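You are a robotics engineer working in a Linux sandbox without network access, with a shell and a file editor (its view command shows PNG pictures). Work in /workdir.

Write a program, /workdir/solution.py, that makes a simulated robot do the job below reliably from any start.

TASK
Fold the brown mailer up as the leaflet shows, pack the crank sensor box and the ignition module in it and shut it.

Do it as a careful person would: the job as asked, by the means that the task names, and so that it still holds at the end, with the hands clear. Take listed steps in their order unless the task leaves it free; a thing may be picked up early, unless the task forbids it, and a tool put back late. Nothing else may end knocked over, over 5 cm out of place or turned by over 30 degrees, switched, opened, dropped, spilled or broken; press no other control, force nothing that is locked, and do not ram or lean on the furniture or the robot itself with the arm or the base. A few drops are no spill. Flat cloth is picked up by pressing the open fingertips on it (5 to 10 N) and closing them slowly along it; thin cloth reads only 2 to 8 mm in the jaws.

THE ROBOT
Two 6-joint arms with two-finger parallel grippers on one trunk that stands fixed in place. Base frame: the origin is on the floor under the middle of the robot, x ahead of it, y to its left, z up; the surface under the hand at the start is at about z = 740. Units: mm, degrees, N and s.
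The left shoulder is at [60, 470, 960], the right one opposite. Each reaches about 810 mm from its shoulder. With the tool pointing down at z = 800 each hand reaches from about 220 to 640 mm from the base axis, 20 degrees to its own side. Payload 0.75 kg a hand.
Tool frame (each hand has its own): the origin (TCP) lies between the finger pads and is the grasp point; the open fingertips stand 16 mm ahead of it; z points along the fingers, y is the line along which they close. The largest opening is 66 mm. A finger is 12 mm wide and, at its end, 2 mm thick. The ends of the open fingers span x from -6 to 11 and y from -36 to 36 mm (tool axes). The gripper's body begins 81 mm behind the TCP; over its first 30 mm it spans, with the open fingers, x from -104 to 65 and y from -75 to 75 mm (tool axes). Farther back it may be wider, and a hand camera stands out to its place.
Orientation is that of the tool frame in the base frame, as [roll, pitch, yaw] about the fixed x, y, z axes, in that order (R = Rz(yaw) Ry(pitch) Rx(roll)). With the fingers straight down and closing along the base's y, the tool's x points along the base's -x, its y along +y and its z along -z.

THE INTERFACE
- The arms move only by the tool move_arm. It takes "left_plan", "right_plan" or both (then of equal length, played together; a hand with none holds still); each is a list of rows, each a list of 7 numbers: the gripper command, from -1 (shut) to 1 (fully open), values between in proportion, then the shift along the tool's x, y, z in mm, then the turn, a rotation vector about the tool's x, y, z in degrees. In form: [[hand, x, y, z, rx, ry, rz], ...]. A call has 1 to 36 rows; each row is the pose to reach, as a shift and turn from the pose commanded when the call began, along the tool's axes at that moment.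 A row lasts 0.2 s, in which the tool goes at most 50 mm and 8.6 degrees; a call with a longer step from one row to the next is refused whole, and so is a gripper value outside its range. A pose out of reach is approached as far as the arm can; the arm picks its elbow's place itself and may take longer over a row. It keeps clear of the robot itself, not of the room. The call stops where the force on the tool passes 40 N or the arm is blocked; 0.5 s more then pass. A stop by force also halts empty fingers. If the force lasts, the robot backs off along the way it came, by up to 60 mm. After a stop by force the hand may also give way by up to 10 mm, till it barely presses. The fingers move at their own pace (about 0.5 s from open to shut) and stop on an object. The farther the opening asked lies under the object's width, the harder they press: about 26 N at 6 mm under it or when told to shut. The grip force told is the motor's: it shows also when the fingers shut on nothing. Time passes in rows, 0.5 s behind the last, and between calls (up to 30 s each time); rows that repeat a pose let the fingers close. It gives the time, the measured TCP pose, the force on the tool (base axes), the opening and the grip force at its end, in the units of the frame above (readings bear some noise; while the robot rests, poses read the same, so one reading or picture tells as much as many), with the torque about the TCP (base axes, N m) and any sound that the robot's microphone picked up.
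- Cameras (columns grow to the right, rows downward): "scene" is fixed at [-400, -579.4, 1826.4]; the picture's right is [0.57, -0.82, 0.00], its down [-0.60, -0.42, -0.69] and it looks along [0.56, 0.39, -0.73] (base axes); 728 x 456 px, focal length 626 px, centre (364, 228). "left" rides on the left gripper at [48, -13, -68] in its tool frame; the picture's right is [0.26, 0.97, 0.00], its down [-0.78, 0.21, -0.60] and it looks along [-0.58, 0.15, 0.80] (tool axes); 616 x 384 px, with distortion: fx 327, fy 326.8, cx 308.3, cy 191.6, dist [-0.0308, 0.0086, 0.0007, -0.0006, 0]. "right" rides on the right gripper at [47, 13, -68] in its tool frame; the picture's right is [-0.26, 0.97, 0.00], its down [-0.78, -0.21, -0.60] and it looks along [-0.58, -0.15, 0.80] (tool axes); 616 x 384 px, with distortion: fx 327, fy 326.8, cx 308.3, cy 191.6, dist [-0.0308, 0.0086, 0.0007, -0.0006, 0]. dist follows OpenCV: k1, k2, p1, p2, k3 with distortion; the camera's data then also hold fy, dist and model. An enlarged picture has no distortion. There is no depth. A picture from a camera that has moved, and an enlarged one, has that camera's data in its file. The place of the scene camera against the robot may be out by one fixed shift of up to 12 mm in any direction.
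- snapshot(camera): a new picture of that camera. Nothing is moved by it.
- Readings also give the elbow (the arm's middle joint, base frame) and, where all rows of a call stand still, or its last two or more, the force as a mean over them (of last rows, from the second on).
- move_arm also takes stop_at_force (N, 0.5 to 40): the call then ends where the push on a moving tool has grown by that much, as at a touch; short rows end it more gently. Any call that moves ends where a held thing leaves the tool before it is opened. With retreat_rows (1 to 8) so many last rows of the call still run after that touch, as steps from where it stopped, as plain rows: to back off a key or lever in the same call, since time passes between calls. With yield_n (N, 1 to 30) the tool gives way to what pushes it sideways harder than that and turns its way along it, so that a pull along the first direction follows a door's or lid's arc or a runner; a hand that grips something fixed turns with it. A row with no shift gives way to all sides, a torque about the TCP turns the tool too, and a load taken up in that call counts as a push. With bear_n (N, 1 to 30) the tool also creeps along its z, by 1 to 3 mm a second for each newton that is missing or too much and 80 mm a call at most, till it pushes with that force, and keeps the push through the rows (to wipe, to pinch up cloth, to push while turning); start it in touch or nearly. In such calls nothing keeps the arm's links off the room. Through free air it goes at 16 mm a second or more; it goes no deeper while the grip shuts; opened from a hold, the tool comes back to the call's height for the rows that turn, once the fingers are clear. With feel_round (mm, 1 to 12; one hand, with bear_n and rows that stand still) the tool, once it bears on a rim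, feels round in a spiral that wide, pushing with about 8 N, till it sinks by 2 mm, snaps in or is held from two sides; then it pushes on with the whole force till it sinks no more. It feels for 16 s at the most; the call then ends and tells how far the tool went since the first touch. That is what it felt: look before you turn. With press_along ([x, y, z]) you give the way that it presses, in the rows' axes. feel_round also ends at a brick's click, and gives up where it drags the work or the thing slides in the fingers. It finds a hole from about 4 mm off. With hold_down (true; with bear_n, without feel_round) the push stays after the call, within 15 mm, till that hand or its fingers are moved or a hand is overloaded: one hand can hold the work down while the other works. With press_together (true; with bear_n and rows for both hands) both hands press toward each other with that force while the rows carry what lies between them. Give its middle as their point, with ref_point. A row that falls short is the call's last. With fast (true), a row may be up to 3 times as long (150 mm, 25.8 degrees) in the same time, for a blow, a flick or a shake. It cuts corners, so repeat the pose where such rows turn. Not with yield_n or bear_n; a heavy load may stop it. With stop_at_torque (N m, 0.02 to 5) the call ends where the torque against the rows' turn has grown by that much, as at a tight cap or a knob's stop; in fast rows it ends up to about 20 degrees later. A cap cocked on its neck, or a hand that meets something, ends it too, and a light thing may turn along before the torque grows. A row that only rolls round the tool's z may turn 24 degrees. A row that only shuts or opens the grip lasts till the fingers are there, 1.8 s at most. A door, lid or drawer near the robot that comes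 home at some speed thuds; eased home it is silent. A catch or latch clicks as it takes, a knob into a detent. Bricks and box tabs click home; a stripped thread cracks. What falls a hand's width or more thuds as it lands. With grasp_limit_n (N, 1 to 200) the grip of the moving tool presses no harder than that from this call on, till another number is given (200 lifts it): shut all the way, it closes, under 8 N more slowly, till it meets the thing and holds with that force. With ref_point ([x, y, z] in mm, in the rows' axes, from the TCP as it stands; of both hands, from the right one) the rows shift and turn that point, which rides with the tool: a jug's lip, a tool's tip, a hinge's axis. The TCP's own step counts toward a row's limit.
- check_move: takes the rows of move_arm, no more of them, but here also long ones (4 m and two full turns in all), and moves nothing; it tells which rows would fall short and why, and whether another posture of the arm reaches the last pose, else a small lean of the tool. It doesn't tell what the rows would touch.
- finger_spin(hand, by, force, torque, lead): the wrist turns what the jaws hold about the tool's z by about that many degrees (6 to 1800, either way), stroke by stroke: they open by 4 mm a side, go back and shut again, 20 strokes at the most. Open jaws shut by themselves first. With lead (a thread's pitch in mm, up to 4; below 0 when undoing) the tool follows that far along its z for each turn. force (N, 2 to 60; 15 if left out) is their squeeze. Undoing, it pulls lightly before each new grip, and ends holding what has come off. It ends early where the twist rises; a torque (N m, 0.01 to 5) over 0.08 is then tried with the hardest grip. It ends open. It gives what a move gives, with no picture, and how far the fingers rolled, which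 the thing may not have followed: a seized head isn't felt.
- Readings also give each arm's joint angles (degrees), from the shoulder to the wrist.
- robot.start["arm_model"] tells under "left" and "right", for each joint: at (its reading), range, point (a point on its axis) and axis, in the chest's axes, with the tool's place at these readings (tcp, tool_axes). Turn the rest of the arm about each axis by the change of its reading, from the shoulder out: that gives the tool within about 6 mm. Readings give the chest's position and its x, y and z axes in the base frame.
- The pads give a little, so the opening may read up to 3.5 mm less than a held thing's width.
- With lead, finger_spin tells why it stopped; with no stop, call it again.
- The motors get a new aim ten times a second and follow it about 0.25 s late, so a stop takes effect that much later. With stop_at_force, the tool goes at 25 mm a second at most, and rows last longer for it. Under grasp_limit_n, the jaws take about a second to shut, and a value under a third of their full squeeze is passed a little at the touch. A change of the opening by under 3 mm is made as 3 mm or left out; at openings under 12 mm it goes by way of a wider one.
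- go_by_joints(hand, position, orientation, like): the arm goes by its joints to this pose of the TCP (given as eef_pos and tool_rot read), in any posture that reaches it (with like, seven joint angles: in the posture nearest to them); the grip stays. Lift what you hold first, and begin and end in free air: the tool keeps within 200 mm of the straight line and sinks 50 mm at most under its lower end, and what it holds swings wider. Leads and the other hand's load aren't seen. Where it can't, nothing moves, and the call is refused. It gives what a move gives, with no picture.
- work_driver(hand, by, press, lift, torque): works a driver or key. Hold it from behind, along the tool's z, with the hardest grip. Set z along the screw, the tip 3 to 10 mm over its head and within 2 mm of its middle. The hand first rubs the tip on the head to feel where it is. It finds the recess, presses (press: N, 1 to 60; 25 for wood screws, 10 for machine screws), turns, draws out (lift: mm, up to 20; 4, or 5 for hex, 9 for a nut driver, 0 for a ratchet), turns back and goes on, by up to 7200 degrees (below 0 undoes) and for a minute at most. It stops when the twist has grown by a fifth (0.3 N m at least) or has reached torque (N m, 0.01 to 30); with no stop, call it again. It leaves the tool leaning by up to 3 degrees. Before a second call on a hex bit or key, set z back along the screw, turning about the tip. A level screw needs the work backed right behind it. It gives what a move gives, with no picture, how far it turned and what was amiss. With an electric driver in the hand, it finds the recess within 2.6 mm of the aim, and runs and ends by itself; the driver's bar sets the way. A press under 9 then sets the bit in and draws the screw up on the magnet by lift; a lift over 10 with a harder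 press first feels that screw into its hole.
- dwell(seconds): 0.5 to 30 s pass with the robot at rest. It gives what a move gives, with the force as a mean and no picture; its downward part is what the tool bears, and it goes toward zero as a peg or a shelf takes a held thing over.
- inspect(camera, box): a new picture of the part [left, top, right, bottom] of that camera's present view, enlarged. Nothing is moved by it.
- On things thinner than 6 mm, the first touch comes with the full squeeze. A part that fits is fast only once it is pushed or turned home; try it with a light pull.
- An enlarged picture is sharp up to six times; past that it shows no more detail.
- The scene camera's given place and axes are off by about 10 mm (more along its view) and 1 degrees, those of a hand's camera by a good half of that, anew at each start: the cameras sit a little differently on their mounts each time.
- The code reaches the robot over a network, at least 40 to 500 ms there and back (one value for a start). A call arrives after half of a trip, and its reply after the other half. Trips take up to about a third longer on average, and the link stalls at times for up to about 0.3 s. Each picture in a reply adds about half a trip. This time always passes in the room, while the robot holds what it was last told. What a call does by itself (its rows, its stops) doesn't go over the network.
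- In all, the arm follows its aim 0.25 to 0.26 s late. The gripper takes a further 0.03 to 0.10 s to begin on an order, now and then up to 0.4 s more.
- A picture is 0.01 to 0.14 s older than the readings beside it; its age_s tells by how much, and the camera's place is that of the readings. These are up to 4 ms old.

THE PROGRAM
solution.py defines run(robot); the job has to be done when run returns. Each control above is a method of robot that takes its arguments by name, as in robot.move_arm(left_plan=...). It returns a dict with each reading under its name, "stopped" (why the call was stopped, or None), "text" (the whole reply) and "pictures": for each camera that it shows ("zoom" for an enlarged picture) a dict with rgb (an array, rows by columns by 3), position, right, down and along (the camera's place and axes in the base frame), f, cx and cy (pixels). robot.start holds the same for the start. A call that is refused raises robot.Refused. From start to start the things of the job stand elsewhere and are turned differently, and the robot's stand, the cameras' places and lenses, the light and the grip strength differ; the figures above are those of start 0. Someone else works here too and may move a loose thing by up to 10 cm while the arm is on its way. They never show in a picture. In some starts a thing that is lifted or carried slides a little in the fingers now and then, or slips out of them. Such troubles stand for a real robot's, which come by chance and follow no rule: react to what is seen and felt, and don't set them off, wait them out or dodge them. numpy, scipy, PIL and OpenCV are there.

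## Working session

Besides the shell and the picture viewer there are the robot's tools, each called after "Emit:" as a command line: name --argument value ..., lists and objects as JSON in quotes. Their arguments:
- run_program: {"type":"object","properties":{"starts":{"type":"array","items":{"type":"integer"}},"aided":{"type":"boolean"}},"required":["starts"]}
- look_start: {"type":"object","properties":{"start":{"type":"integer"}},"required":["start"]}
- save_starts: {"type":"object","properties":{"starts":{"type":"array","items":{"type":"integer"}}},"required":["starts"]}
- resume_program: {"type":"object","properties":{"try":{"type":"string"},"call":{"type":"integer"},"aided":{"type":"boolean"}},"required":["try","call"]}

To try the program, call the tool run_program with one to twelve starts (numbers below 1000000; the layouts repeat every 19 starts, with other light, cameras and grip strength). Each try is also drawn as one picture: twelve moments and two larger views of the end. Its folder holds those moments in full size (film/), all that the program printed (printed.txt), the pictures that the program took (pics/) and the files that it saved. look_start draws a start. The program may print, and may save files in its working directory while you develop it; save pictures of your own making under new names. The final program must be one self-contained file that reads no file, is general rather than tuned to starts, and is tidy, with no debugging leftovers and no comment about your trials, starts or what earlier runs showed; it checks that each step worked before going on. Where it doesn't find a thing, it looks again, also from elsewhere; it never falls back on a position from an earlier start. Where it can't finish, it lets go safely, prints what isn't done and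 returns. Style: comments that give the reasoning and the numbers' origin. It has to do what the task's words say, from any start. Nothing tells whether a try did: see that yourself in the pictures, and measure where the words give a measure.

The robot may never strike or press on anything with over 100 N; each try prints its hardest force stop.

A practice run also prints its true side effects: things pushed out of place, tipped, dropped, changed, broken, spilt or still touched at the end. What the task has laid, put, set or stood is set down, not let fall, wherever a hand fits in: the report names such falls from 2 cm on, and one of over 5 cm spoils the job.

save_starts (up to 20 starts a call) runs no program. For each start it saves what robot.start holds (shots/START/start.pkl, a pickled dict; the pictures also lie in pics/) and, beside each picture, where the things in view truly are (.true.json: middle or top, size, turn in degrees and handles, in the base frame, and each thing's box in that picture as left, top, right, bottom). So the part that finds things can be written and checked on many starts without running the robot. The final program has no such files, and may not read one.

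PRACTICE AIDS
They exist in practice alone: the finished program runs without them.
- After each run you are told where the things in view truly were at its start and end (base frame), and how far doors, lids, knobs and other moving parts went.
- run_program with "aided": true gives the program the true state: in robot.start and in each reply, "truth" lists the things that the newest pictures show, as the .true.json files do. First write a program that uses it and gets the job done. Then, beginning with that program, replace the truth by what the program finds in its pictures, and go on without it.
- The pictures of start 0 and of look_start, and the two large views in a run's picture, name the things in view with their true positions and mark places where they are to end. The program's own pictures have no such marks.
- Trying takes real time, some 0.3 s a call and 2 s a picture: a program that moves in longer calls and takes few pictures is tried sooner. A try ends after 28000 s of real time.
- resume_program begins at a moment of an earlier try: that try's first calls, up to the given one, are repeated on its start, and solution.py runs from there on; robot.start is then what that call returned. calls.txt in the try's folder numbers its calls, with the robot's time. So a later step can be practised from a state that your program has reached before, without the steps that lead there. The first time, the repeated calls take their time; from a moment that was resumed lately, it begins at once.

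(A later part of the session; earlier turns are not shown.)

```bash
cd /workdir; cat src/d_vision.py src/e_survey.py
```

```text
# ------------------------------------------------------------------------------------------ vision

def camera_pose(picture):
    axes = np.column_stack([picture["right"], picture["down"], picture["along"]])
    return vec(*picture["position"]), Rotation.from_matrix(axes).as_matrix()


TAN = 0.15  # red over blue, relative to the brightness: 0 on the table, about 0.3 on card, in shade too
DARK = 50  # the arms are darker than this

FINGER = ((16, (-1.6, 8.3), (0, 1.6)), (-52, (-27, 30), (6, 31)))  # sections: z, and x and y from the jaw's face


class View:
    """A picture from a hand camera, with the joint angles at which it was taken."""

    def __init__(self, arm, picture):
        self.arm, self.lens, self.gap = arm, picture, arm.gap
        position, axes = camera_pose(picture)
        rot = axes @ arm.mount[1].T
        self.q = arm.read_joints((position - rot @ arm.mount[0], rot))
        self.rgb = cv2.GaussianBlur(picture["rgb"] / arm.cast, (0, 0), 0.7)
        self.light = self.rgb.mean(2)
        self.tan = (self.rgb[..., 0] - self.rgb[..., 2]) / (self.light + 20)
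        self.shade = np.log(self.light + 10)
        self.fingers = self.cover_fingers()
        arms = self.fingers | (self.light < DARK) & (self.tan < 0.35)
        self.card = np.where(arms, 0.0, np.sign(self.tan - TAN))  # 1 on card, -1 off it, 0 where that is hidden
        dev_view(self)  #DEV

    def cover_fingers(self):
        """Where the hand's own fingers are in the picture, with a margin."""
        tcp, rot = chain(self.arm.side, self.q + self.arm.errors[:6])[:2]
        cover = np.zeros(self.light.shape, np.uint8)
        for jaw in SIDES:
            corners = [(x, jaw * (self.gap / 2 + y), z) for z, xs, ys in FINGER for x in xs for y in ys]
            pixels = self.project(self.camera(), tcp + vec(*corners) @ rot.T)
            cv2.fillConvexPoly(cover, cv2.convexHull(np.int32(pixels)), 1)
        return cv2.dilate(cover, np.ones((13, 13))) > 0

    def camera(self, errors=None):
        """The camera's place and axes in the base frame, with the arm's errors taken out."""
        errors = self.arm.errors if errors is None else errors
        tcp, rot = chain(self.arm.side, self.q + errors[:6])[:2]
        return tcp + rot @ (self.arm.mount[0] + errors[6:9]), rot @ from_rotvec(errors[9:]) @ self.arm.mount[1]

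    def project(self, camera, points):
        local = (points - camera[0]) @ camera[1]
        depth = np.maximum(local[..., 2], 1e-3)
        x, y = local[..., 0] / depth, local[..., 1] / depth
        k1, k2, p1, p2, _ = self.lens["dist"]
        r2 = np.minimum(x * x + y * y, 3)
        scale = 1 + k1 * r2 + k2 * r2 * r2
        x, y = (x * scale + 2 * p1 * x * y + p2 * (r2 + 2 * x * x), y * scale + p1 * (r2 + 2 * y * y) + 2 * p2 * x * y)
        return np.stack([self.lens["cx"] + self.lens["f"] * x, self.lens["cy"] + self.lens["fy"] * y], -1)

    def shows(self, pixels):
        return np.all((pixels > 1) & (pixels < vec(*self.light.shape[::-1]) - 1), -1)

    def edge_normals(self, camera, points, along, outward):
        """Pixels of edge points, and unit vectors across the edges that point outward in the picture."""
        pixels = self.project(camera, points)
        tangent = self.project(camera, points + along) - pixels
        across = tangent[:, ::-1] * vec(1, -1) / (norm(tangent, axis=1)[:, None] + 1e-9)
        return pixels, across * np.sign(((self.project(camera, points + outward) - pixels) * across).sum(1))[:, None]

    def from_above(self, centre, half, cell, height):
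        """The pixel of each cell in a level square grid round `centre`; rows run along x."""
        offsets = np.arange(-half, half + cell / 2, cell)
        x, y = np.meshgrid(centre[0] + offsets, centre[1] + offsets, indexing="ij")
        return self.project(self.camera(), np.stack([x, y, np.full_like(x, TABLE + height)], -1))


def sample(image, pixels):
    """The image's values between its pixels; 0 outside it."""
    return map_coordinates(image, [pixels[..., 1] - 0.5, pixels[..., 0] - 0.5], order=1)


def balance_white(arm):
    """The cameras' colour casts differ by as much as card does from the table, so take the table as grey."""
    view = arm.look()
    pixels = view.from_above(arm.rig.mailer.origin, 280, 8, 0)
    x, y = np.int32(pixels[view.shows(pixels) & (sample(view.light, pixels) > DARK + 10)]).T
    bluest = view.tan[y, x] < np.percentile(view.tan[y, x], 40)  # the blank covers about half of this area
    grey = view.rgb[y, x][bluest].mean(0)
    arm.cast = arm.cast * grey / grey.mean()


def best_match(evidence, stencil, cell, yaws, area=None):
    """Shift from the grid's middle, yaw and score of the best fit of a stencil turned about its middle. With
    the `area` that the stencil covers, the score is relative to the strength of the evidence there."""
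    def slid(image, over, yaw):
        middle = (over.shape[0] - 1) / 2
        turned = cv2.warpAffine(over, cv2.getRotationMatrix2D((middle, middle), float(yaw), 1), over.shape)
        return cv2.matchTemplate(np.float32(image), turned, cv2.TM_CCORR)

    best = (-np.inf,)
    for yaw in yaws:
        scores = slid(evidence, stencil, yaw)
        if area is not None:
            scores /= np.sqrt(slid(evidence ** 2 + 0.08 ** 2, area, yaw))  # the table's own mottle is that strong
        peak = np.unravel_index(scores.argmax(), scores.shape)
        best = max(best, (float(scores[peak]), *((vec(*peak) - (vec(*scores.shape) - 1) / 2) * cell), yaw))
    return vec(*best[1:]), best[0]


def spot_blank(view, centre, reach, yaws):
    """Rough place of the flat blank and the share of it that is seen: card inside its outline, none round it."""
    cell, radius = 4.0, 312.0
    inside = np.zeros((int(2 * radius / cell) + 1,) * 2, np.uint8)
    for panel in PANELS.values():
        cv2.fillPoly(inside, [np.int32(np.round((panel.corners[:, ::-1] + radius) / cell))], 1)
    stencil = np.float32(2.0 * inside - cv2.dilate(inside, np.ones((15, 15))))
    pixels = view.from_above(centre, radius + reach, cell, CARD)
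    found, score = best_match(sample(view.card, pixels), stencil, cell, yaws)
    return found + vec(*centre[:2], 0), score / np.abs(stencil).sum()


def fit_blank(view, place):
    """The camera's pose relative to the flat blank from the blank's outline, and the weights of its six
    numbers; None if too little of the outline is seen."""
    points, normals = OUTLINE
    position, axes = view.camera()
    back = rz(-place[2])
    first = camera = back @ (position - vec(*place[:2], TABLE)), back @ axes
    for reach in (25, 15, 8, 5, 3, 3):  # pixels searched across the edge
        pixels, across = view.edge_normals(camera, points, np.cross(normals, UP), normals)
        steps = np.arange(-reach - 3, reach + 3.1, 0.5)
        line = pixels[:, None] + steps[None, :, None] * across[:, None]
        tan, light, shown = sample(view.tan, line), sample(view.light, line), view.shows(line)
        card_ends = (shown[:, :-12] & shown[:, 12:] & (tan[:, :-12] > TAN) & (tan[:, 12:] < tan[:, :-12] - 0.08)
                     & (light[:, :-12] > 90) & (light[:, 12:] > 45))
        drop = light[:, 4:-8] - light[:, 8:-4]
        offsets, strength = strongest(drop, steps[6:-6], card_ends)
        good = strength > 8
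        if good.sum() < 40:
            return None
        seen = (pixels + offsets[:, None] * across)[good]

        def miss(change):
            moved = camera[0] + change[:3], from_rotvec(change[3:]) @ camera[1]
            return ((view.project(moved, points[good]) - seen) * across[good]).sum(1)

        for _ in range(4):
            drift = np.r_[camera[0] - first[0], to_rotvec(camera[1] @ first[1].T)]
            spread = vec(15, 15, 15, 5, 5, 5) / (3 if reach > 5 else 1)
            change, weights, misses = robust_step(miss, drift, spread, max(0.5, reach / 5))
            camera = camera[0] + change[:3], from_rotvec(change[3:]) @ camera[1]
    if np.sum(np.abs(misses) < 1) < max(40, 0.7 * len(misses)):
        return None
    # Neighbouring edge points err alike, and the gears have play: trust the fit less than its points suggest.
    doubt = 20 * np.linalg.inv(weights) + np.diag(vec(0.5, 0.5, 0.5, 0.1, 0.1, 0.1) ** 2)
    dev_flat(view, camera, seen, misses)  #DEV
    return camera, np.linalg.cholesky(np.linalg.inv(doubt)).T


def strongest(response, steps, allowed=True):
    """Along each row: the place of the strongest allowed response, near ones preferred, and its strength."""
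    rows, allowed = np.arange(len(response)), np.broadcast_to(allowed, response.shape)
    peak = np.argmax(response * allowed * (1 - 0.3 * np.abs(steps) / steps[-1]), 1)
    inner = np.clip(peak, 1, len(steps) - 2)
    before, at, after = (response[rows, inner + k] for k in (-1, 0, 1))
    between = np.clip(0.5 * (before - after) / np.minimum(before - 2 * at + after, -1e-6), -1, 1)
    return steps[peak] + between * (steps[1] - steps[0]), at * allowed[rows, peak] * (peak == inner)


def robust_step(miss, drift, spread, noise):
    """One Gauss-Newton step that plays down outliers. The unknowns stand `drift` off their expected values,
    which are good to `spread`. Gives the step, the unknowns' weight matrix and the misses."""
    misses = miss(np.zeros(len(drift)))
    slopes = np.column_stack([(miss(0.01 * unit) - misses) / 0.01 for unit in np.eye(len(drift))])
    trust = 1 / (noise ** 2 + misses ** 2)
    weights = slopes.T @ (slopes * trust[:, None]) + np.diag(spread ** -2.0)
    return -np.linalg.solve(weights, slopes.T @ (trust * misses) + drift / spread ** 2), weights, misses


def adjust(rig, sightings, touches):
    """Find both arms' errors and the blank's place from sightings of it and from the joint angles at which
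    fingertips touched it. Gives the worst disagreement of a sighting, in standard deviations."""
    expected = np.repeat(vec(3, 3, 5, 0.8), 3)  # sizes of the errors, from the robot's description

    def misses(unknown):
        errors = {1: unknown[3:15], -1: unknown[15:]}
        back, result = rz(-unknown[2]), [errors[side] / expected for side in SIDES]
        for view, (seen, weights) in sightings:
            position, axes = view.camera(errors[view.arm.side])
            result.append(weights @ np.r_[back @ (position - vec(*unknown[:2], TABLE)) - seen[0],
                                          to_rotvec(back @ axes @ seen[1].T)])
        for side, q in touches:
            tcp, rot = chain(side, q + errors[side][:6])[:2]
            result.append([((tcp + rot @ TIP)[2] - TABLE - PRESSED_CARD) / 0.3])
        return np.concatenate(result)

    fit = least_squares(misses, np.r_[rig.mailer.place, rig.left.errors, rig.right.errors], method="lm")
    rig.mailer.place, rig.left.errors, rig.right.errors = np.split(fit.x, (3, 15))
    return norm(fit.fun[24:24 + 6 * len(sightings)].reshape(-1, 6), axis=1).max()


# ------------------------------------------------------------------------------------- calibration

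SIGHT = vec(-0.33, 0, 0.94)  # tool axes: through the jaws, in the part of the picture that they leave free
# Heading, pitch, spin and distance of the left hand's views; the right hand's are mirrored. They were picked
# so that together they pin down all six joint offsets.
CALIBRATION_VIEWS = ((-90, 90, 0, 380), (-10, 60, 0, 320), (10, 50, 90, 300), (-20, 50, -150, 320),
                     (-110, 60, 30, 240), (-110, 60, -60, 280), (-100, 30, -150, 300), (-110, 30, 150, 260))


def stand_aside(arm):
    arm.jump(arm.rig.mailer.to_local(Pose(vec(300, arm.side * 430, TABLE + 250), aim(0, 90))))


def viewpoint(arm, target, heading, pitch, spin, distance):
    """The pose from which the camera sees a point of the base frame."""
    rot = aim(arm.side * heading, pitch, arm.side * spin)
    return arm.rig.mailer.to_local(Pose(target + rot @ (TIP - arm.mount[0] - distance * SIGHT), rot))


def sight_blank(view, reach, yaws):
    """The flat blank's rough place in this view, and the fine fit; None if it is not there."""
    mailer = view.arm.rig.mailer
    place, share = spot_blank(view, mailer.place, reach, yaws)
    fit = fit_blank(view, place) if share > 0.25 else None
    return fit and (place, fit)


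def touch_blank(arm):
    """The joint angles at which the fingertips stand on the card: pictures leave the height least certain."""
    spot = drag_way(arm, ZERO, 0)[0]
    bear_down(arm, 12, spot.moved(70 * UP)._replace(gap=0), spot)
    q = arm.read_joints()
    arm.go(Pose(push=ZERO), spot.moved(70 * UP)._replace(gap=OPEN))
    return q


def calibrate(rig):
    """The readings are off by several degrees, which is some 20 mm at the fingertips. The blank, with its
    known outline, serves as a calibration plate for both arms at once."""
    mailer = rig.mailer
    mailer.place = vec(320, 0, 0)  # the middle of the space that both arms reach
    for arm in rig.arms.values():
        stand_aside(arm)
    for arm in rig.arms.values():
        arm.jump(viewpoint(arm, mailer.origin + vec(30, arm.side * 150, 0), *CALIBRATION_VIEWS[0]))
        balance_white(arm)
        stand_aside(arm)
    for _ in range(TRIES):
        sightings, touches = [], []
        for arm in rig.arms.values():
            for angles in CALIBRATION_VIEWS:
                pose = viewpoint(arm, mailer.origin + vec(30, arm.side * 30, 0), *angles)
                if not arm.reaches(pose):
                    continue
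                arm.jump(pose)
                view = arm.look()
                search = (60, mailer.place[2] + np.arange(-9, 10, 3)) if sightings else (240, np.arange(-60, 61, 3))
                found = sight_blank(view, *search)
                if found:
                    if not sightings:
                        mailer.place = found[0]
                    sightings.append((view, found[1]))
                    adjust(rig, sightings, touches)
            if sum(view.arm is arm for view, _ in sightings) >= len(CALIBRATION_VIEWS) - 2:
                touches.append((arm.side, touch_blank(arm)))
            stand_aside(arm)
        if len(touches) == 2 and adjust(rig, sightings, touches) < 8:  # else the blank was moved meanwhile
            rig.room = mailer.outline()[:, 0].max()
            dev_calibrated(rig, adjust(rig, sightings, touches))  #DEV
            return
    raise Failed("the flat blank could not be measured")


# ------------------------------------------------------------------------------ following the folds
# The hinged model is fitted to the edges in a picture. Its state is the place, then each panel's angle.

def panel_frames(state):
    """For each panel, the rotation and shift that take its flat points into the base frame."""
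    frames = {"floor": (rz(state[2]), vec(*state[:2], TABLE + CARD / 2))}
    for (name, panel), angle in zip(PANELS.items(), state[3:]):
        if panel.parent:
            rot, shift = frames[panel.parent]
            fold = from_rotvec(vec(panel.out[1], -panel.out[0], 0) * angle)
            frames[name] = rot @ fold, shift + rot @ (panel.hinge - fold @ panel.hinge)
    return map(np.array, zip(*frames.values()))


def edge_points(state):
    rots, shifts = panel_frames(state)
    return np.einsum("nij,nj->ni", rots[EDGES.panels], EDGES.points) + shifts[EDGES.panels]


def first_hit(state, eye, points):
    """How far behind each point the ray from the eye through it first meets a panel."""
    rots, shifts = panel_frames(state)
    ranges = norm(points - eye, axis=1)
    starts = np.einsum("pji,pj->pi", rots, eye - shifts)[:, None]
    rays = (points - eye) / ranges[:, None] @ rots
    far = -starts[..., 2] / np.where(np.abs(rays[..., 2]) < 1e-6, 1e-6, rays[..., 2])
    hit = panel_at(starts[..., :2] + far[..., None] * rays[..., :2]) == np.arange(len(PANELS))[:, None]
    return np.where(hit & (far > 0), far, np.inf).min(0) - ranges


class Contours:
    """The samples of the panels' edges that face a camera and stand out against something farther away."""

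    def __init__(self, view, state):
        self.view, camera = view, view.camera()
        points, rots = edge_points(state), next(panel_frames(state))[EDGES.panels]
        out, face, rays = np.einsum("nij,nj->ni", rots, EDGES.normals), rots[..., 2], points - camera[0]
        along = np.cross(out, face)
        aside = np.cross(along, rays)
        aside *= (np.sign((aside * out).sum(1)) / (norm(aside, axis=1) + 1e-9))[:, None]
        behind = first_hit(state, camera[0], points + 3.5 * aside)
        keep = ((first_hit(state, camera[0], points - 2 * aside) > -8) & (behind > 10) & (rays @ camera[1][:, 2] > 30)
                & ((EDGES.creases < 0) | (np.abs(state[3:][EDGES.creases]) > 45)))
        self.indices, self.points, self.aside = np.flatnonzero(keep), points[keep], aside[keep]
        self.on_card = np.isfinite(behind[keep])
        self.pixels, self.across = view.edge_normals(camera, self.points, along[keep], self.aside)
        # The card's two faces end this many pixels off its middle plane; a cut that is turned away shows one.
        ends = view.project(camera, self.points + CARD / 2 * face[keep])
        self.outer = np.abs(((ends - self.pixels) * self.across).sum(1))
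        self.inner = self.outer * np.sign((out * rays).sum(1))[keep]

    def evidence(self, steps):
        """How much the picture looks like an edge of card at `steps` pixels across each sample, from 0 to 1;
        -0.5 where the card is missing, and NaN where an arm hides it."""
        view = self.view

        def at(offsets):
            return self.pixels[:, None] + (steps + offsets[:, None])[..., None] * self.across[:, None]

        def contrast(offsets):
            before, after = at(offsets - 0.8), at(offsets + 0.8)
            shade, tan = (sample(image, before) - sample(image, after) for image in (view.shade, view.tan))
            return np.hypot(shade, 2 * tan)

        strength = (contrast(self.inner) + contrast(self.outer)) / 2
        inside, outside = sample(view.card, at(self.inner - 2.2)), sample(view.card, at(self.outer + 2.2))
        likeness = strength / (strength + 0.15) * np.where((outside > 0) == self.on_card[:, None], 1, 0.6)
        return np.where((inside == 0) | (outside == 0), np.nan, np.where(inside > 0, likeness, -0.5))


def agreement(view, state, slack=1):
    """What the samples in sight say for a state, with edges allowed `slack` pixels off, and their number."""
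    evidence = Contours(view, state).evidence(np.arange(-slack, slack + 0.1))
    clear = ~np.isnan(evidence).all(1)
    return (np.nanmax(evidence[clear], 1) - 0.35).sum(), clear.sum()


def scan_place(view, state, reach, turn):
    """The state with the place that best has card just inside its silhouette and none just outside."""
    edges = Contours(view, state)
    probes = np.vstack([edges.points - 5 * edges.aside, (edges.points + 5 * edges.aside)[~edges.on_card]])[::2]
    signs = np.r_[np.ones(len(edges.points)), -np.ones((~edges.on_card).sum())][::2]
    middle, offsets = vec(*state[:2], 0), np.arange(-reach, reach + 1, 6)
    shifts = np.array([(x, y, 0) for x in offsets for y in offsets])
    best = (-np.inf,)
    for yaw in np.arange(-turn, turn + 1, 4):
        turned = middle + (probes - middle) @ rz(yaw).T
        scores = sample(view.card, view.project(view.camera(), turned + shifts[:, None])) @ signs
        best = max(best, (scores.max(), *shifts[scores.argmax(), :2], yaw))
    return np.r_[state[:3] + best[1:], state[3:]]


def scan_angle(view, state, index, angles):
    options = [np.r_[state[:index], angle, state[index + 1:]] for angle in angles]
    return max(options, key=lambda option: agreement(view, option, 2)[0] - 0.02 * abs(option[index] - state[index]))


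def refine(view, state, spread):
    """Pull the model onto the edges near it; `spread` tells how far each number of the state may be off."""
    camera, first = view.camera(), state
    for reach in (6, 4, 2.5, 2):  # pixels searched across the edge
        edges, steps = Contours(view, state), np.arange(-reach, reach + 0.1, 0.5)
        offsets, strength = strongest(np.nan_to_num(edges.evidence(steps)), steps)
        good = strength > 0.4
        across = edges.across[good]
        seen = edges.pixels[good] + offsets[good, None] * across

        def miss(change):
            return ((view.project(camera, edge_points(state + change)[edges.indices[good]]) - seen) * across).sum(1)

        for _ in range(2):
            state = state + robust_step(miss, state - first, spread, max(0.8, reach / 3))[0]
    return state


def fit_mailer(view, hoped):
    """The state that the picture shows, and how well it does so. `hoped` gives the angles of the panels
    that were worked on if all went well; the others have stayed nearly as they were."""
    mailer = view.arm.rig.mailer
    before, after = mailer.state(), mailer.state(hoped)
    loose = [3 + list(PANELS).index(name) for name in hoped]
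    spread = np.r_[6, 6, 2, np.where(np.abs(before[3:]) < 0.1, 0.01, 2)]  # an untouched panel lies flat
    is_loose = np.isin(np.arange(len(before)), loose)

    def fit_from(state):
        state = refine(view, state, np.where(is_loose, 0.01, spread))
        for index in loose:
            low, high = sorted((before[index], after[index]))
            state = scan_angle(view, state, index, np.arange(low - 16, high + 17, 4))
        state = refine(view, state, np.where(is_loose, 5, spread))
        return *agreement(view, state), state

    starts = [after, before] if hoped else [before]
    best = max(map(fit_from, starts), key=lambda fit: fit[0])
    if best[0] < 0.17 * (best[1] + 25):  # poor: it may have been moved, by up to 10 cm
        best = max(best, *(fit_from(scan_place(view, state, 114, 32)) for state in starts), key=lambda fit: fit[0])
    return best[2], best[0] / (best[1] + 25)


def lookout(arm, heading=-90, height=210):
    """Where a free hand waits: clear of the lid and the other hand, with the mailer in view between its fingers."""
    side_folded = arm.rig.mailer.angles["inner", arm.side] > 60
    return Pose(vec(-10, arm.side * 215, height), aim(heading * arm.side, 76 if side_folded else 84))


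def survey(arm, hoped=()):
    """Measure the mailer's place and angles, and tell how far its corners have moved."""
    mailer = arm.rig.mailer
    before = mailer.place
    for heading, height in ((-90, 210), (-90, 270), (-70, 230), (-105, 250)):
        pose = lookout(arm, heading, height)
        if not arm.reaches(pose):
            continue
        arm.jump(pose)
        if arm.gap < OPEN - 3:
            arm.grip(OPEN, hold=1)
        view = arm.look()
        state, quality = fit_mailer(view, dict(hoped))
        dev_survey(view, hoped, state, quality)  #DEV
        if quality > 0.1:  # true fits reach 0.2 to 0.3, false ones stay near 0
            aimed, mailer.place, mailer.angles = mailer.place, state[:3], dict(zip(PANELS, state[3:]))
            if mailer.distance(aimed) < 25:  # else look once more, from the proper place
                return mailer.distance(before)
    raise Failed("the mailer could not be made out")
```

```bash
cd /workdir; cat src/f_steps.py
```

```text
# ------------------------------------------------------------------------------------ holding down
# The card weighs next to nothing, so each fold needs the other hand to bear on it. Each hold comes
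# from a side that keeps the gripper's body out of the way of the panel being folded. The pushes stay
# well below the 40 N at which the robot stops, because friction in the joints adds to the reading.

def bear_down(arm, force, *way):
    """Go the given way to a pose that touches the card, and push down there."""
    touch = way[-1]
    arm.jump(way[0])
    arm.go(*way[:-1], touch.moved(11 * UP))
    arm.settle()
    arm.go(touch.moved(2 * UP), Pose(push=-force / 2 * UP), Pose(push=-force * UP), step=5)


def hold_lid(arm):
    rot = aim(-55, 50)
    bear_down(arm, 28, Pose(vec(150, 60, 120), rot, OPEN), Pose(vec(175, 30, CARD), rot))


def hold_front_wall(arm):
    rot = aim(-90, 90, 90)
    bear_down(arm, 13, Pose(vec(-70, 0, 100), rot, OPEN), Pose(vec(-86, 0, 40)), Pose(vec(-88, 0, CARD)))


def hold_floor_edge(arm):
    bear_down(arm, 22, Pose(vec(-32, 100, 90), aim(-90, 43), 30), Pose(vec(-32, 76, CARD)))


def hold_side_panel(arm):
    side = arm.side
    bear_down(arm, 28, Pose(vec(0, side * 175, 90), aim(-90 * side, 50), OPEN), Pose(vec(0, side * 152, CARD)))


def hold_floor(arm):
    """Between the standing walls, leaning away from the lid and from the other hand."""
    rot = rx(-6 * arm.side) @ aim(0, 80, 180)
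    touch = Pose(vec(-4, arm.side * 38, CARD), rot, 0)
    bear_down(arm, 22, Pose(vec(-60, arm.side * 190, 130), rot, 0), touch.moved(-110 * rot[:, 2]),
              touch.moved(-60 * rot[:, 2]), touch)


def hold_near_wall(arm):
    side = arm.side
    bear_down(arm, 20, Pose(vec(-15, side * 120, 130), aim(-90 * side, 55), 30), Pose(vec(-15, side * 90, 67)))


def hold_far_wall(arm):
    """Right under the wing that the other hand folds: held anywhere else, the box turns or tips. The
    fingertips' end edges lie across the narrow top of the wall."""
    far = -arm.side
    bear_down(arm, 22, Pose(vec(-70, -far * 100, 140), aim(30 * far, 48, 90 * far), 0), Pose(vec(-40, far * 80, 100)),
              Pose(vec(-12, far * 91, 66)))


def let_go(arm):
    if arm.hold:
        arm.hold = None
        arm.go(Pose(push=ZERO))
        arm.retrace()
        arm.jump(lookout(arm))


def drag_way(arm, shift, turn):
    """The way of upright fingers that stand on a flat part of the blank while it is shifted and turned."""
    mailer = arm.rig.mailer
    for x, y in ((0, 193), (0, 140), (84, 108), (170, 100), (84, 20)):
        spot, rot = vec(x, arm.side * y, CARD), mailer.axes.T @ aim(0, 90)
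        way = [Pose(share * shift + rz(share * turn) @ spot, rz(share * turn) @ rot) for share in (0, 0.5, 1)]
        # Nearer than x = 265, the gripper's camera would meet the robot's stand.
        if all(arm.reaches(pose.moved(70 * UP)) and arm.reaches(pose) and mailer.to_base(pose).tip[0] > 265
               for pose in way):
            return way
    raise Failed("the blank lies out of reach")


def slide_mailer(rig, place):
    """Drag the blank to a place with both hands."""
    change = place - rig.mailer.place
    ways = {arm: drag_way(arm, rig.mailer.axes.T @ vec(*change[:2], 0), change[2]) for arm in rig.arms.values()}
    for arm, poses in ways.items():
        arm.jump(poses[0].moved(70 * UP))
    rig.go({arm: [poses[0].moved(9 * UP)._replace(gap=40)] for arm, poses in ways.items()})
    rig.go({arm: [poses[0], Pose(push=-12 * UP), Pose()] for arm, poses in ways.items()}, step=5)
    rig.go({arm: poses[1:] for arm, poses in ways.items()}, step=12, turn=3)
    for _ in range(3):  # the table's friction holds the soft arms back: lead them by what is missing
        lags = {arm: (poses[-1].tip - arm.actual.tip) * vec(1, 1, 0) for arm, poses in ways.items()}
        if max(map(norm, lags.values())) < 3:
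            break
        rig.go({arm: [arm.aimed.moved(lag)] for arm, lag in lags.items()}, step=12)
    stands = {arm: Pose(vec(*arm.actual.tip[:2], CARD)) for arm in ways}
    rig.go({arm: [pose, Pose(push=ZERO), pose.moved(70 * UP)] for arm, pose in stands.items()})
    rig.mailer.place = place
    for arm in ways:
        arm.jump(lookout(arm))


# ----------------------------------------------------------------------------- front and back wall

def slant(out, angle):
    """The direction in which a panel runs from its crease when it is raised by `angle`."""
    s, c = sin_cos(angle)
    return c * out + s * UP


def arc(hinge, out, radius, angle, behind):
    """The point `behind` a raised panel's middle plane, at `radius` from its crease."""
    return hinge + radius * slant(out, angle) + behind * slant(out, angle - 90)


def catch_edge(arm, edge, out, rot):
    """No finger fits under flat card. So the outer fingertip slides along the table against the card's edge,
    and pushes hard enough for friction to carry the edge up."""
    def at(beyond, z):
        return finger_at(edge + beyond * out + z * UP, rot, OPEN, out)

    arm.jump(at(9, 80))
    arm.go(at(9, 9))
    arm.settle()
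    arm.go(at(5, 0.5), Pose(push=-2 * UP), at(-2, 0.5), Pose(push=-10 * out - 2 * UP), step=3)


def lift_wing(arm):
    """Turn the right wing up, as a handle for the big panels: their own edges slip off the finger."""
    rot, hinge, length = aim(90, 80, 90), vec(181, -WING_HINGE_Y, CARD / 2), 53.5
    catch_edge(arm, vec(181, -WING_HINGE_Y - length, 0), -Y, rot)
    way = [finger_at(arc(hinge, -Y, length - 2.5, angle, 1), rot, OPEN, -Y,
                     -ramp(angle, (1, 6), (10, 18)) * slant(-Y, angle) + min(4, 0.4 * angle) * slant(-Y, angle + 90))
           for angle in np.arange(1.7, 60, 1.7)]
    arm.go(*way)
    arm.go(way[-1].moved(15 * slant(-Y, 60)).pushing(ZERO), step=8)
    arm.shift(40 * UP)


def under_wing(hinge, angle):
    """The lower finger under the right wing, with all that lies beyond `hinge` raised by `angle`."""
    rot = aim(90, ramp(angle, (0, 15, 40), (30, 15, 6)), 90 - 0.85 * angle)
    point = vec(181, ramp(angle, (0, 20), (-102, -92)), CARD)
    return finger_at(about(hinge, ry(-angle), point), rot, OPEN, ry(-angle) @ -UP)


def reach_under_wing(arm):
    def at(y, z, pitch):
        return finger_at(vec(181, y, z), aim(90, pitch, 90), OPEN, -UP)

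    arm.jump(at(-175, 80, 40))
    arm.go(at(-165, 40, 40), at(-150, 10, 32))
    arm.settle()
    arm.go(at(-135, 2, 30), at(-102, 2, 30), step=15)


def crease_front_wall(arm):
    """Swing the whole blank up about the front crease while the other hand holds the front wall. This
    leaves the wall standing at some 25 degrees, enough for a finger to get under it."""
    reach_under_wing(arm)
    arm.go(*(under_wing(FRONT_HINGE, angle) for angle in (2, 5, 10, 20, 30, 40, 50, 60, 69)), step=15)
    arm.go(*(under_wing(FRONT_HINGE, angle) for angle in (55, 45, 35, 27)), step=20)
    let_go(arm.other)
    arm.go(*(under_wing(FRONT_HINGE, angle) for angle in (20, 10, 5, 0)), step=15)
    arm.shift(-60 * Y)
    arm.shift(60 * UP)


def raise_back_wall(arm):
    reach_under_wing(arm)
    way = [under_wing(BACK_HINGE, angle) for angle in (2, 5, 10, 20, 30, 40, 50, 60, 70, 80, 90, 100)]
    arm.go(*way, Pose(under_wing(BACK_HINGE, 114).tip), step=15)
    arm.rig.wait(5)  # a crease creeps while it is held, and keeps more of its bend
    arm.go(*way[:5:-1], step=20)
    arm.shift(-70 * Y)


def overbend(arm, pose, hinge, out):
    """Press a wall down to 150 degrees, from where it springs back to upright. Its ears lie on the side
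    panels by then and resist, so the push is raised till the angle is reached, and eased before they buckle."""
    for force in (6, 12, 17, 21, 25, 28, 31):
        arm.go(pose.pushing(force * slant(out, 240)), hold=1)
        lever = arm.actual.tip - hinge
        if atan(lever[2], lever @ out) > 146.5:  # the fingertips trail the wall's middle plane by 3 degrees
            break
    arm.go(pose.pushing(max(force - 8, 3) * slant(out, 240)))
    arm.rig.wait(8)


def fold_back_wall(arm):
    """Shut fingers push from behind: first on the lid, then, as it goes over, on the wall itself."""
    def behind(angle, y=None, radius=None):
        y = y or ramp(angle, (95, 115, 125, 142), (-90, -75, -50, 0))
        radius = radius or ramp(angle, (40, 80, 110, 130), (100, 118, 118, 54))
        rot = aim(ramp(angle, (50, 100, 130, 145), (90, 105, 110, 125)), ramp(angle, (50, 100, 145), (12, 25, 60)), 35)
        return Pose(arc(BACK_HINGE, X, radius, angle, 2.5) + y * Y, rot, 0, ZERO)

    first = arm.rig.mailer.angles["back"] - 10
    arm.jump(behind(first)._replace(tip=vec(60, -200, 130)))
    arm.go(behind(first, -170), behind(first))
    arm.go(*map(behind, np.r_[np.linspace(first, 110, 8), np.linspace(114, 142, 9)]), step=15)
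    overbend(arm, behind(146), BACK_HINGE, X)
    arm.go(*(behind(angle, y, 54) for angle, y in np.linspace((140, -1), (90, -70), 8)),
           behind(74, -75, 60), behind(68, -170, 75), step=15)


def fold_front_wall(arm):
    """The open fingers push on either side of the thumb notch."""
    def behind(angle):
        point = arc(FRONT_HINGE, -X, ramp(angle, (50, 100), (55, 57)), angle, ramp(angle, (36, 70, 100), (11, 6, 2)))
        return Pose(point, aim(0, ramp(angle, (40, 90, 148), (78, 55, 58))), 50, ZERO)

    arm.jump(behind(36)._replace(tip=vec(-110, -170, 130)))
    arm.go(behind(36)._replace(tip=vec(-122, 0, 110)), Pose(vec(-122, 0, 20)))
    arm.go(*map(behind, np.linspace(36, 140, 14)), step=15)
    overbend(arm, behind(146), FRONT_HINGE, -X)
    arm.go(*map(behind, np.linspace(140, 75, 9)), Pose(vec(-85, 0, 70)), Pose(vec(-85, -170, 120)), step=15)


def flatten_wing(arm):
    """The wing that served as a handle would stand in the side wall's way: bend it back as with pliers."""
    rot, hinge, grasp = aim(90, 18), vec(54, -WING_HINGE_Y, 125), vec(54, -94, 125)
    way = [Pose(about(hinge, rz(angle), grasp), rz(angle) @ rot) for angle in np.linspace(0, 20, 5)]
    arm.jump(Pose(vec(48, -190, 145), rot))
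    arm.go(Pose(vec(48, -150, 135), gap=50), Pose(grasp - 2 * X))
    arm.grip(0)
    arm.go(*way)
    arm.rig.wait(6)
    arm.go(*way[::-1])
    arm.grip(50)
    arm.go(Pose(vec(48, -170, 125)))


# -------------------------------------------------------------------------------------------- ears

def fold_ear(arm, end):
    """Fold an ear of the front (`end` -1) or the back wall (+1). The finger pads stick to the card, so they
    follow the ear's own arc."""
    side = arm.side

    def on_ear(angle, z, behind, radius=34):
        s, c = sin_cos(angle)
        return vec(end * (54 - radius * s + behind * c), side * (EAR_HINGE_Y + radius * c + behind * s), z)

    def sweep(angle):  # pushing low keeps the ear's bottom corner from digging into the side panel
        point = on_ear(angle, 14, ramp(angle, (-40, 0, 60), (8, 4, 2)), ramp(angle, (-40, 0), (42, 36)))
        return finger_at(point, aim(-90 * side, 35), ramp(angle, (-40, 10, 60, 100), (60, 40, 20, 12)), end * X)

    def squeeze(angle, spare=16):  # the other finger backs the wall, `spare` behind its middle plane
        point = on_ear(angle, 23, 2.5)
        return finger_at(point, aim(-90 * side, 27), abs(point[0] - end * 54) + spare, -end * X)

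    first = sweep(-40)  # overbending the wall leaves its ears bent outward
    arm.jump(first._replace(tip=vec(-60, side * 190, 80)))
    arm.go(first._replace(tip=vec(first.tip[0], side * 160, 20)))
    arm.settle()
    arm.go(first, *map(sweep, np.arange(-20, 111, 13)), step=10)
    arm.go(*map(sweep, (95, 80, 65, 50)), sweep(50).moved(20 * side * Y), squeeze(35).moved(15 * side * Y),
           squeeze(35), step=15)
    arm.go(*map(squeeze, (48, 62, 76, 90, 105, 120)), step=10)
    arm.go(squeeze(122, 7), squeeze(128, 3), squeeze(138, 2), squeeze(148, 1), squeeze(158, 1), step=10)
    arm.rig.wait(4)
    arm.go(squeeze(140, 1), squeeze(125, 1), squeeze(115, 2), squeeze(105, 6), squeeze(90), squeeze(80),
           squeeze(80).moved(70 * side * Y), step=15)
    arm.go(Pose(vec(0, side * 175, 90)))


def nudge_wall(arm, end):
    """A crease has friction, so a wall that was pushed outward stays so. Its ears would then stand too high
    for the side walls to roll over them; a push from outside brings it back."""
    def at(x, y, z=45):
        return Pose(vec(end * x, arm.side * y, z), aim(-90 * arm.side, 27), 0)

    arm.jump(at(0, 175, 90))
    arm.go(at(0, 175, 90), at(85, 125), at(85, 78))
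    arm.go(at(66, 78), at(56, 78), step=4, hold=1)
    arm.go(at(70, 78), at(70, 125), step=12)
    arm.go(at(0, 175, 90))


# -------------------------------------------------------------------------------------- side walls

def across_side(side, pitch, gap, y, z, lean=0.0):
    """The jaws open across a side wall's creases, with the tip of the lower or outer finger at (y, z)."""
    return finger_at(vec(0, side * y, z), aim(-90 * side, pitch, -90 * side) @ ry(-lean), gap, side * Y - UP, ZERO)


def curl_side(arm):
    """Lift the side panel's edge till its creases keep a curl that a finger fits under."""
    side, length = arm.side, 130
    out, hinge, rot = side * Y, vec(0, side * SIDE_HINGE_Y, CARD / 2), aim(-90 * side, 80, -90 * side)

    def lifting(angle):  # the panel curls, so its edge comes nearer to the crease
        radius = length - ramp(angle, (0, 12, 25, 45), (2.5, 4, 9, 16))
        return finger_at(arc(hinge, out, radius, angle, 1), rot, OPEN, out,
                         -ramp(angle, (0, 5, 25, 55), (10, 12, 10, 0)) * slant(out, angle))

    catch_edge(arm, (SIDE_HINGE_Y + length) * out, out, rot)
    arm.go(*map(lifting, np.r_[1:16, 17:32:2]))
    arm.rig.wait(2)
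    arm.go(across_side(side, 75, OPEN, 235, 60))


def raise_side(arm):
    """Lift the side panel from below till it leans on the ears; it springs back to about 50 degrees."""
    side = arm.side

    def under(angle):  # 37 mm beyond the top strip, where the inner wall is ahead of the outer by the curl
        inner = angle + ramp(angle, (0, 15, 85, 94), (23, 38, 38, 46))
        point = arc(vec(0, SIDE_HINGE_Y, CARD / 2) + 66 * slant(Y, angle), Y, 37, inner, 2)
        return across_side(side, 30, 45, *point[1:])

    arm.jump(across_side(side, 30, OPEN, 250, 80))
    arm.go(across_side(side, 30, OPEN, 245, 25), across_side(side, 30, OPEN, 240, 8))
    arm.settle()
    arm.go(across_side(side, 30, OPEN, 232, 5), across_side(side, 30, 50, 196, 5), step=12)
    arm.go(*map(under, (0, 5, 10, 20, 30, 40, 50, 60, 70, 80, 88, 94)), step=15)
    arm.rig.wait(6)
    arm.go(*map(under, (85, 70, 55, 45)), across_side(side, 30, 45, 230, 70), step=15)


def roll_side(arm):
    """One finger holds the outer wall upright while the other rolls the inner wall over the ears. Then both
    squeeze the double wall and slide down it, which clicks its tabs into the floor."""
    side, lean = arm.side, 23  # the lean keeps the gripper's body off the lid

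    def rolling(angle):
        # The inner finger draws away from the top crease all the way, so that this crease bends first.
        reach = ramp(angle, (30, 90, 125, 150, 180), (27, 33, 40, 45, 50))
        trail = ramp(angle, (125, 180), (5, 8))
        _, y, z = vec(0, SIDE_HINGE_Y, RIM) + reach * slant(Y, 90 + angle - trail) + 2 * slant(Y, angle)
        outer = vec(SIDE_HINGE_Y + 2, min(45, z - ramp(angle, (125, 180), (6, 0))))
        pitch = atan(outer[0] - y, z - outer[1])
        pose = across_side(side, pitch, norm(outer - (y, z)) - 0.6, *outer, ramp(pitch, (50, 80), (0, lean)))
        return pose.pushing(-ramp(angle, (100, 150), (0, 5)) * UP)

    def astride(pitch, z):
        return Pose(vec(0, side * 90, z), across_side(side, pitch, 0, 0, 0, lean).rot)

    arm.jump(across_side(side, 24, OPEN, 260, 80))
    arm.go(across_side(side, 24, OPEN, 260, 40), across_side(side, 24, 40, 230, 25))
    arm.go(across_side(side, 24, 40, 160, 25), across_side(side, 20, 50, 135, 28), across_side(side, 18, 50, 115, 38),
           *map(rolling, (35, 50, 65, 80, 95)), step=10, turn=4, hold=1)
    arm.go(*map(rolling, (105, 115, 125, 135, 145, 152)), step=10, turn=4, hold=1)
    arm.go(across_side(side, 94, 26, SIDE_HINGE_Y + 2, 24, lean), turn=4, hold=1)
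    arm.go(across_side(side, 94, 10, SIDE_HINGE_Y + 2, 24, lean)._replace(gap=0), hold=2)
    if arm.gap > 12:  # more than the three plies: the tabs drag on the floor
        arm.go(astride(85, 24), astride(94, 24), turn=2, hold=1)
    arm.go(astride(92, 24), hold=3, grasp_limit_n=7)
    arm.go(astride(92, 10).pushing(-8 * UP), step=3, hold=1)
    arm.go(Pose(gap=26, push=ZERO), hold=2, grasp_limit_n=200)
    arm.shift(70 * UP)
    arm.go(Pose(vec(-20, side * 170, 130)))


# --------------------------------------------------------------------------------------------- lid

def on_lid(opening, radius, outside):
    """The point `outside` the middle plane of the lid, which is open by `opening`."""
    return arc(LID_HINGE, X, radius, 180 - opening, outside)


def on_tuck(opening, bend, radius, outside):
    return arc(on_lid(opening, LID_LENGTH, 0), X, radius, 180 - opening + bend, outside)


def fold_tuck(arm):
    """Take the tuck flap from the side and bend it as with pliers. It is left at about 65 degrees, so that
    it will press against the front wall and keep the lid shut."""
    side, opening, top = arm.side, 91, 115

    def pliers(bend, gap, y=68):
        rot = rz(side * ramp(bend, (45, 100), (0, 13))) @ ry(opening - 90 - bend) @ aim(-90 * side, 0, 180)
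        return Pose(on_tuck(opening, bend, 33, 0) + side * y * Y, rot, gap)

    arm.jump(pliers(0, 50, 170))
    arm.go(pliers(0, 50, 110))
    arm.settle()
    arm.go(pliers(0, 50))
    arm.grip(0)
    arm.go(*(pliers(bend, 0) for bend in (5, 10, 20, 30, 45, 60, 75, 90, 105, top)), turn=5)
    arm.rig.wait(5)
    arm.go(*(pliers(bend, 0) for bend in (105, 90, 0.6 * top)))
    arm.grip(30)
    arm.go(pliers(0.6 * top, 30, 180))


def fold_wing(arm):
    """One finger sweeps the wing round, then the other backs the lid and both squeeze."""
    side = arm.side

    def squeeze(angle, spare=16):
        s, c = sin_cos(angle)
        behind, radius = ramp(angle, (0, 30, 60), (9, 5, 2.5)), ramp(angle, (60, 120), (45, 40))
        point = vec(55 - radius * s + behind * c, side * (WING_HINGE_Y + radius * c + behind * s), 114)
        return finger_at(point, aim(-90 * side, 27), max(55 - point[0], 0) + spare, -X)

    arm.jump(squeeze(-25).moved(vec(0, side * 70, 20)))
    arm.go(squeeze(-25).moved(30 * side * Y))
    arm.settle()
    arm.go(*map(squeeze, np.arange(-25, 48, 12)), step=7)
    arm.go(*map(squeeze, np.arange(60, 121, 15)), step=10)
    arm.go(squeeze(122, 7), squeeze(128, 3), squeeze(138, 2), squeeze(150, 1), step=10)
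    arm.rig.wait(5)
    arm.go(squeeze(135, 1), squeeze(120, 2), squeeze(105, 6), squeeze(90), squeeze(75),
           squeeze(75).moved(70 * side * Y), step=15)


def shut_lid(arm):
    """The jaws straddle the tuck flap's crease: one finger brings the lid down, and the other curls the flap
    in so that it passes inside the front wall. Then the lid is pressed home."""
    def astride(opening, bend):
        on_flap = on_tuck(opening, bend, 30, 2)
        span = on_lid(opening, LID_LENGTH - 35, 2) - on_flap
        pitch = min(ramp(opening, (40, 80), (72, 55)), 90 - atan(span[2], span[0]))
        return finger_at(on_flap, aim(0, pitch, 90), norm(span), -X)

    def pressing(opening):
        return finger_at(on_lid(opening, LID_LENGTH - 35, 2), aim(0, 80, 90), OPEN, X, ZERO)

    first = astride(90, 60)
    arm.jump(first.moved(vec(-55, -60, 50)))
    arm.go(first.moved(vec(-25, 0, 35)), first.moved(15 * UP))
    arm.settle()
    for stretch in (((90, 60), (90, 75), (88, 88), (80, 92), (70, 95)), ((60, 98), (50, 102), (42, 108), (36, 112)),
                    ((32, 112), (27, 112), (22, 110))):
        arm.go(*(astride(*pair) for pair in stretch), step=8, hold=1)
    arm.go(pressing(21), step=8)
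    arm.go(*map(pressing, (15, 10, 5, 0)), pressing(-2).pushing(-12 * UP), step=5)
    arm.rig.wait(4)
    arm.go(pressing(10), step=5)
    arm.shift(90 * UP)
```

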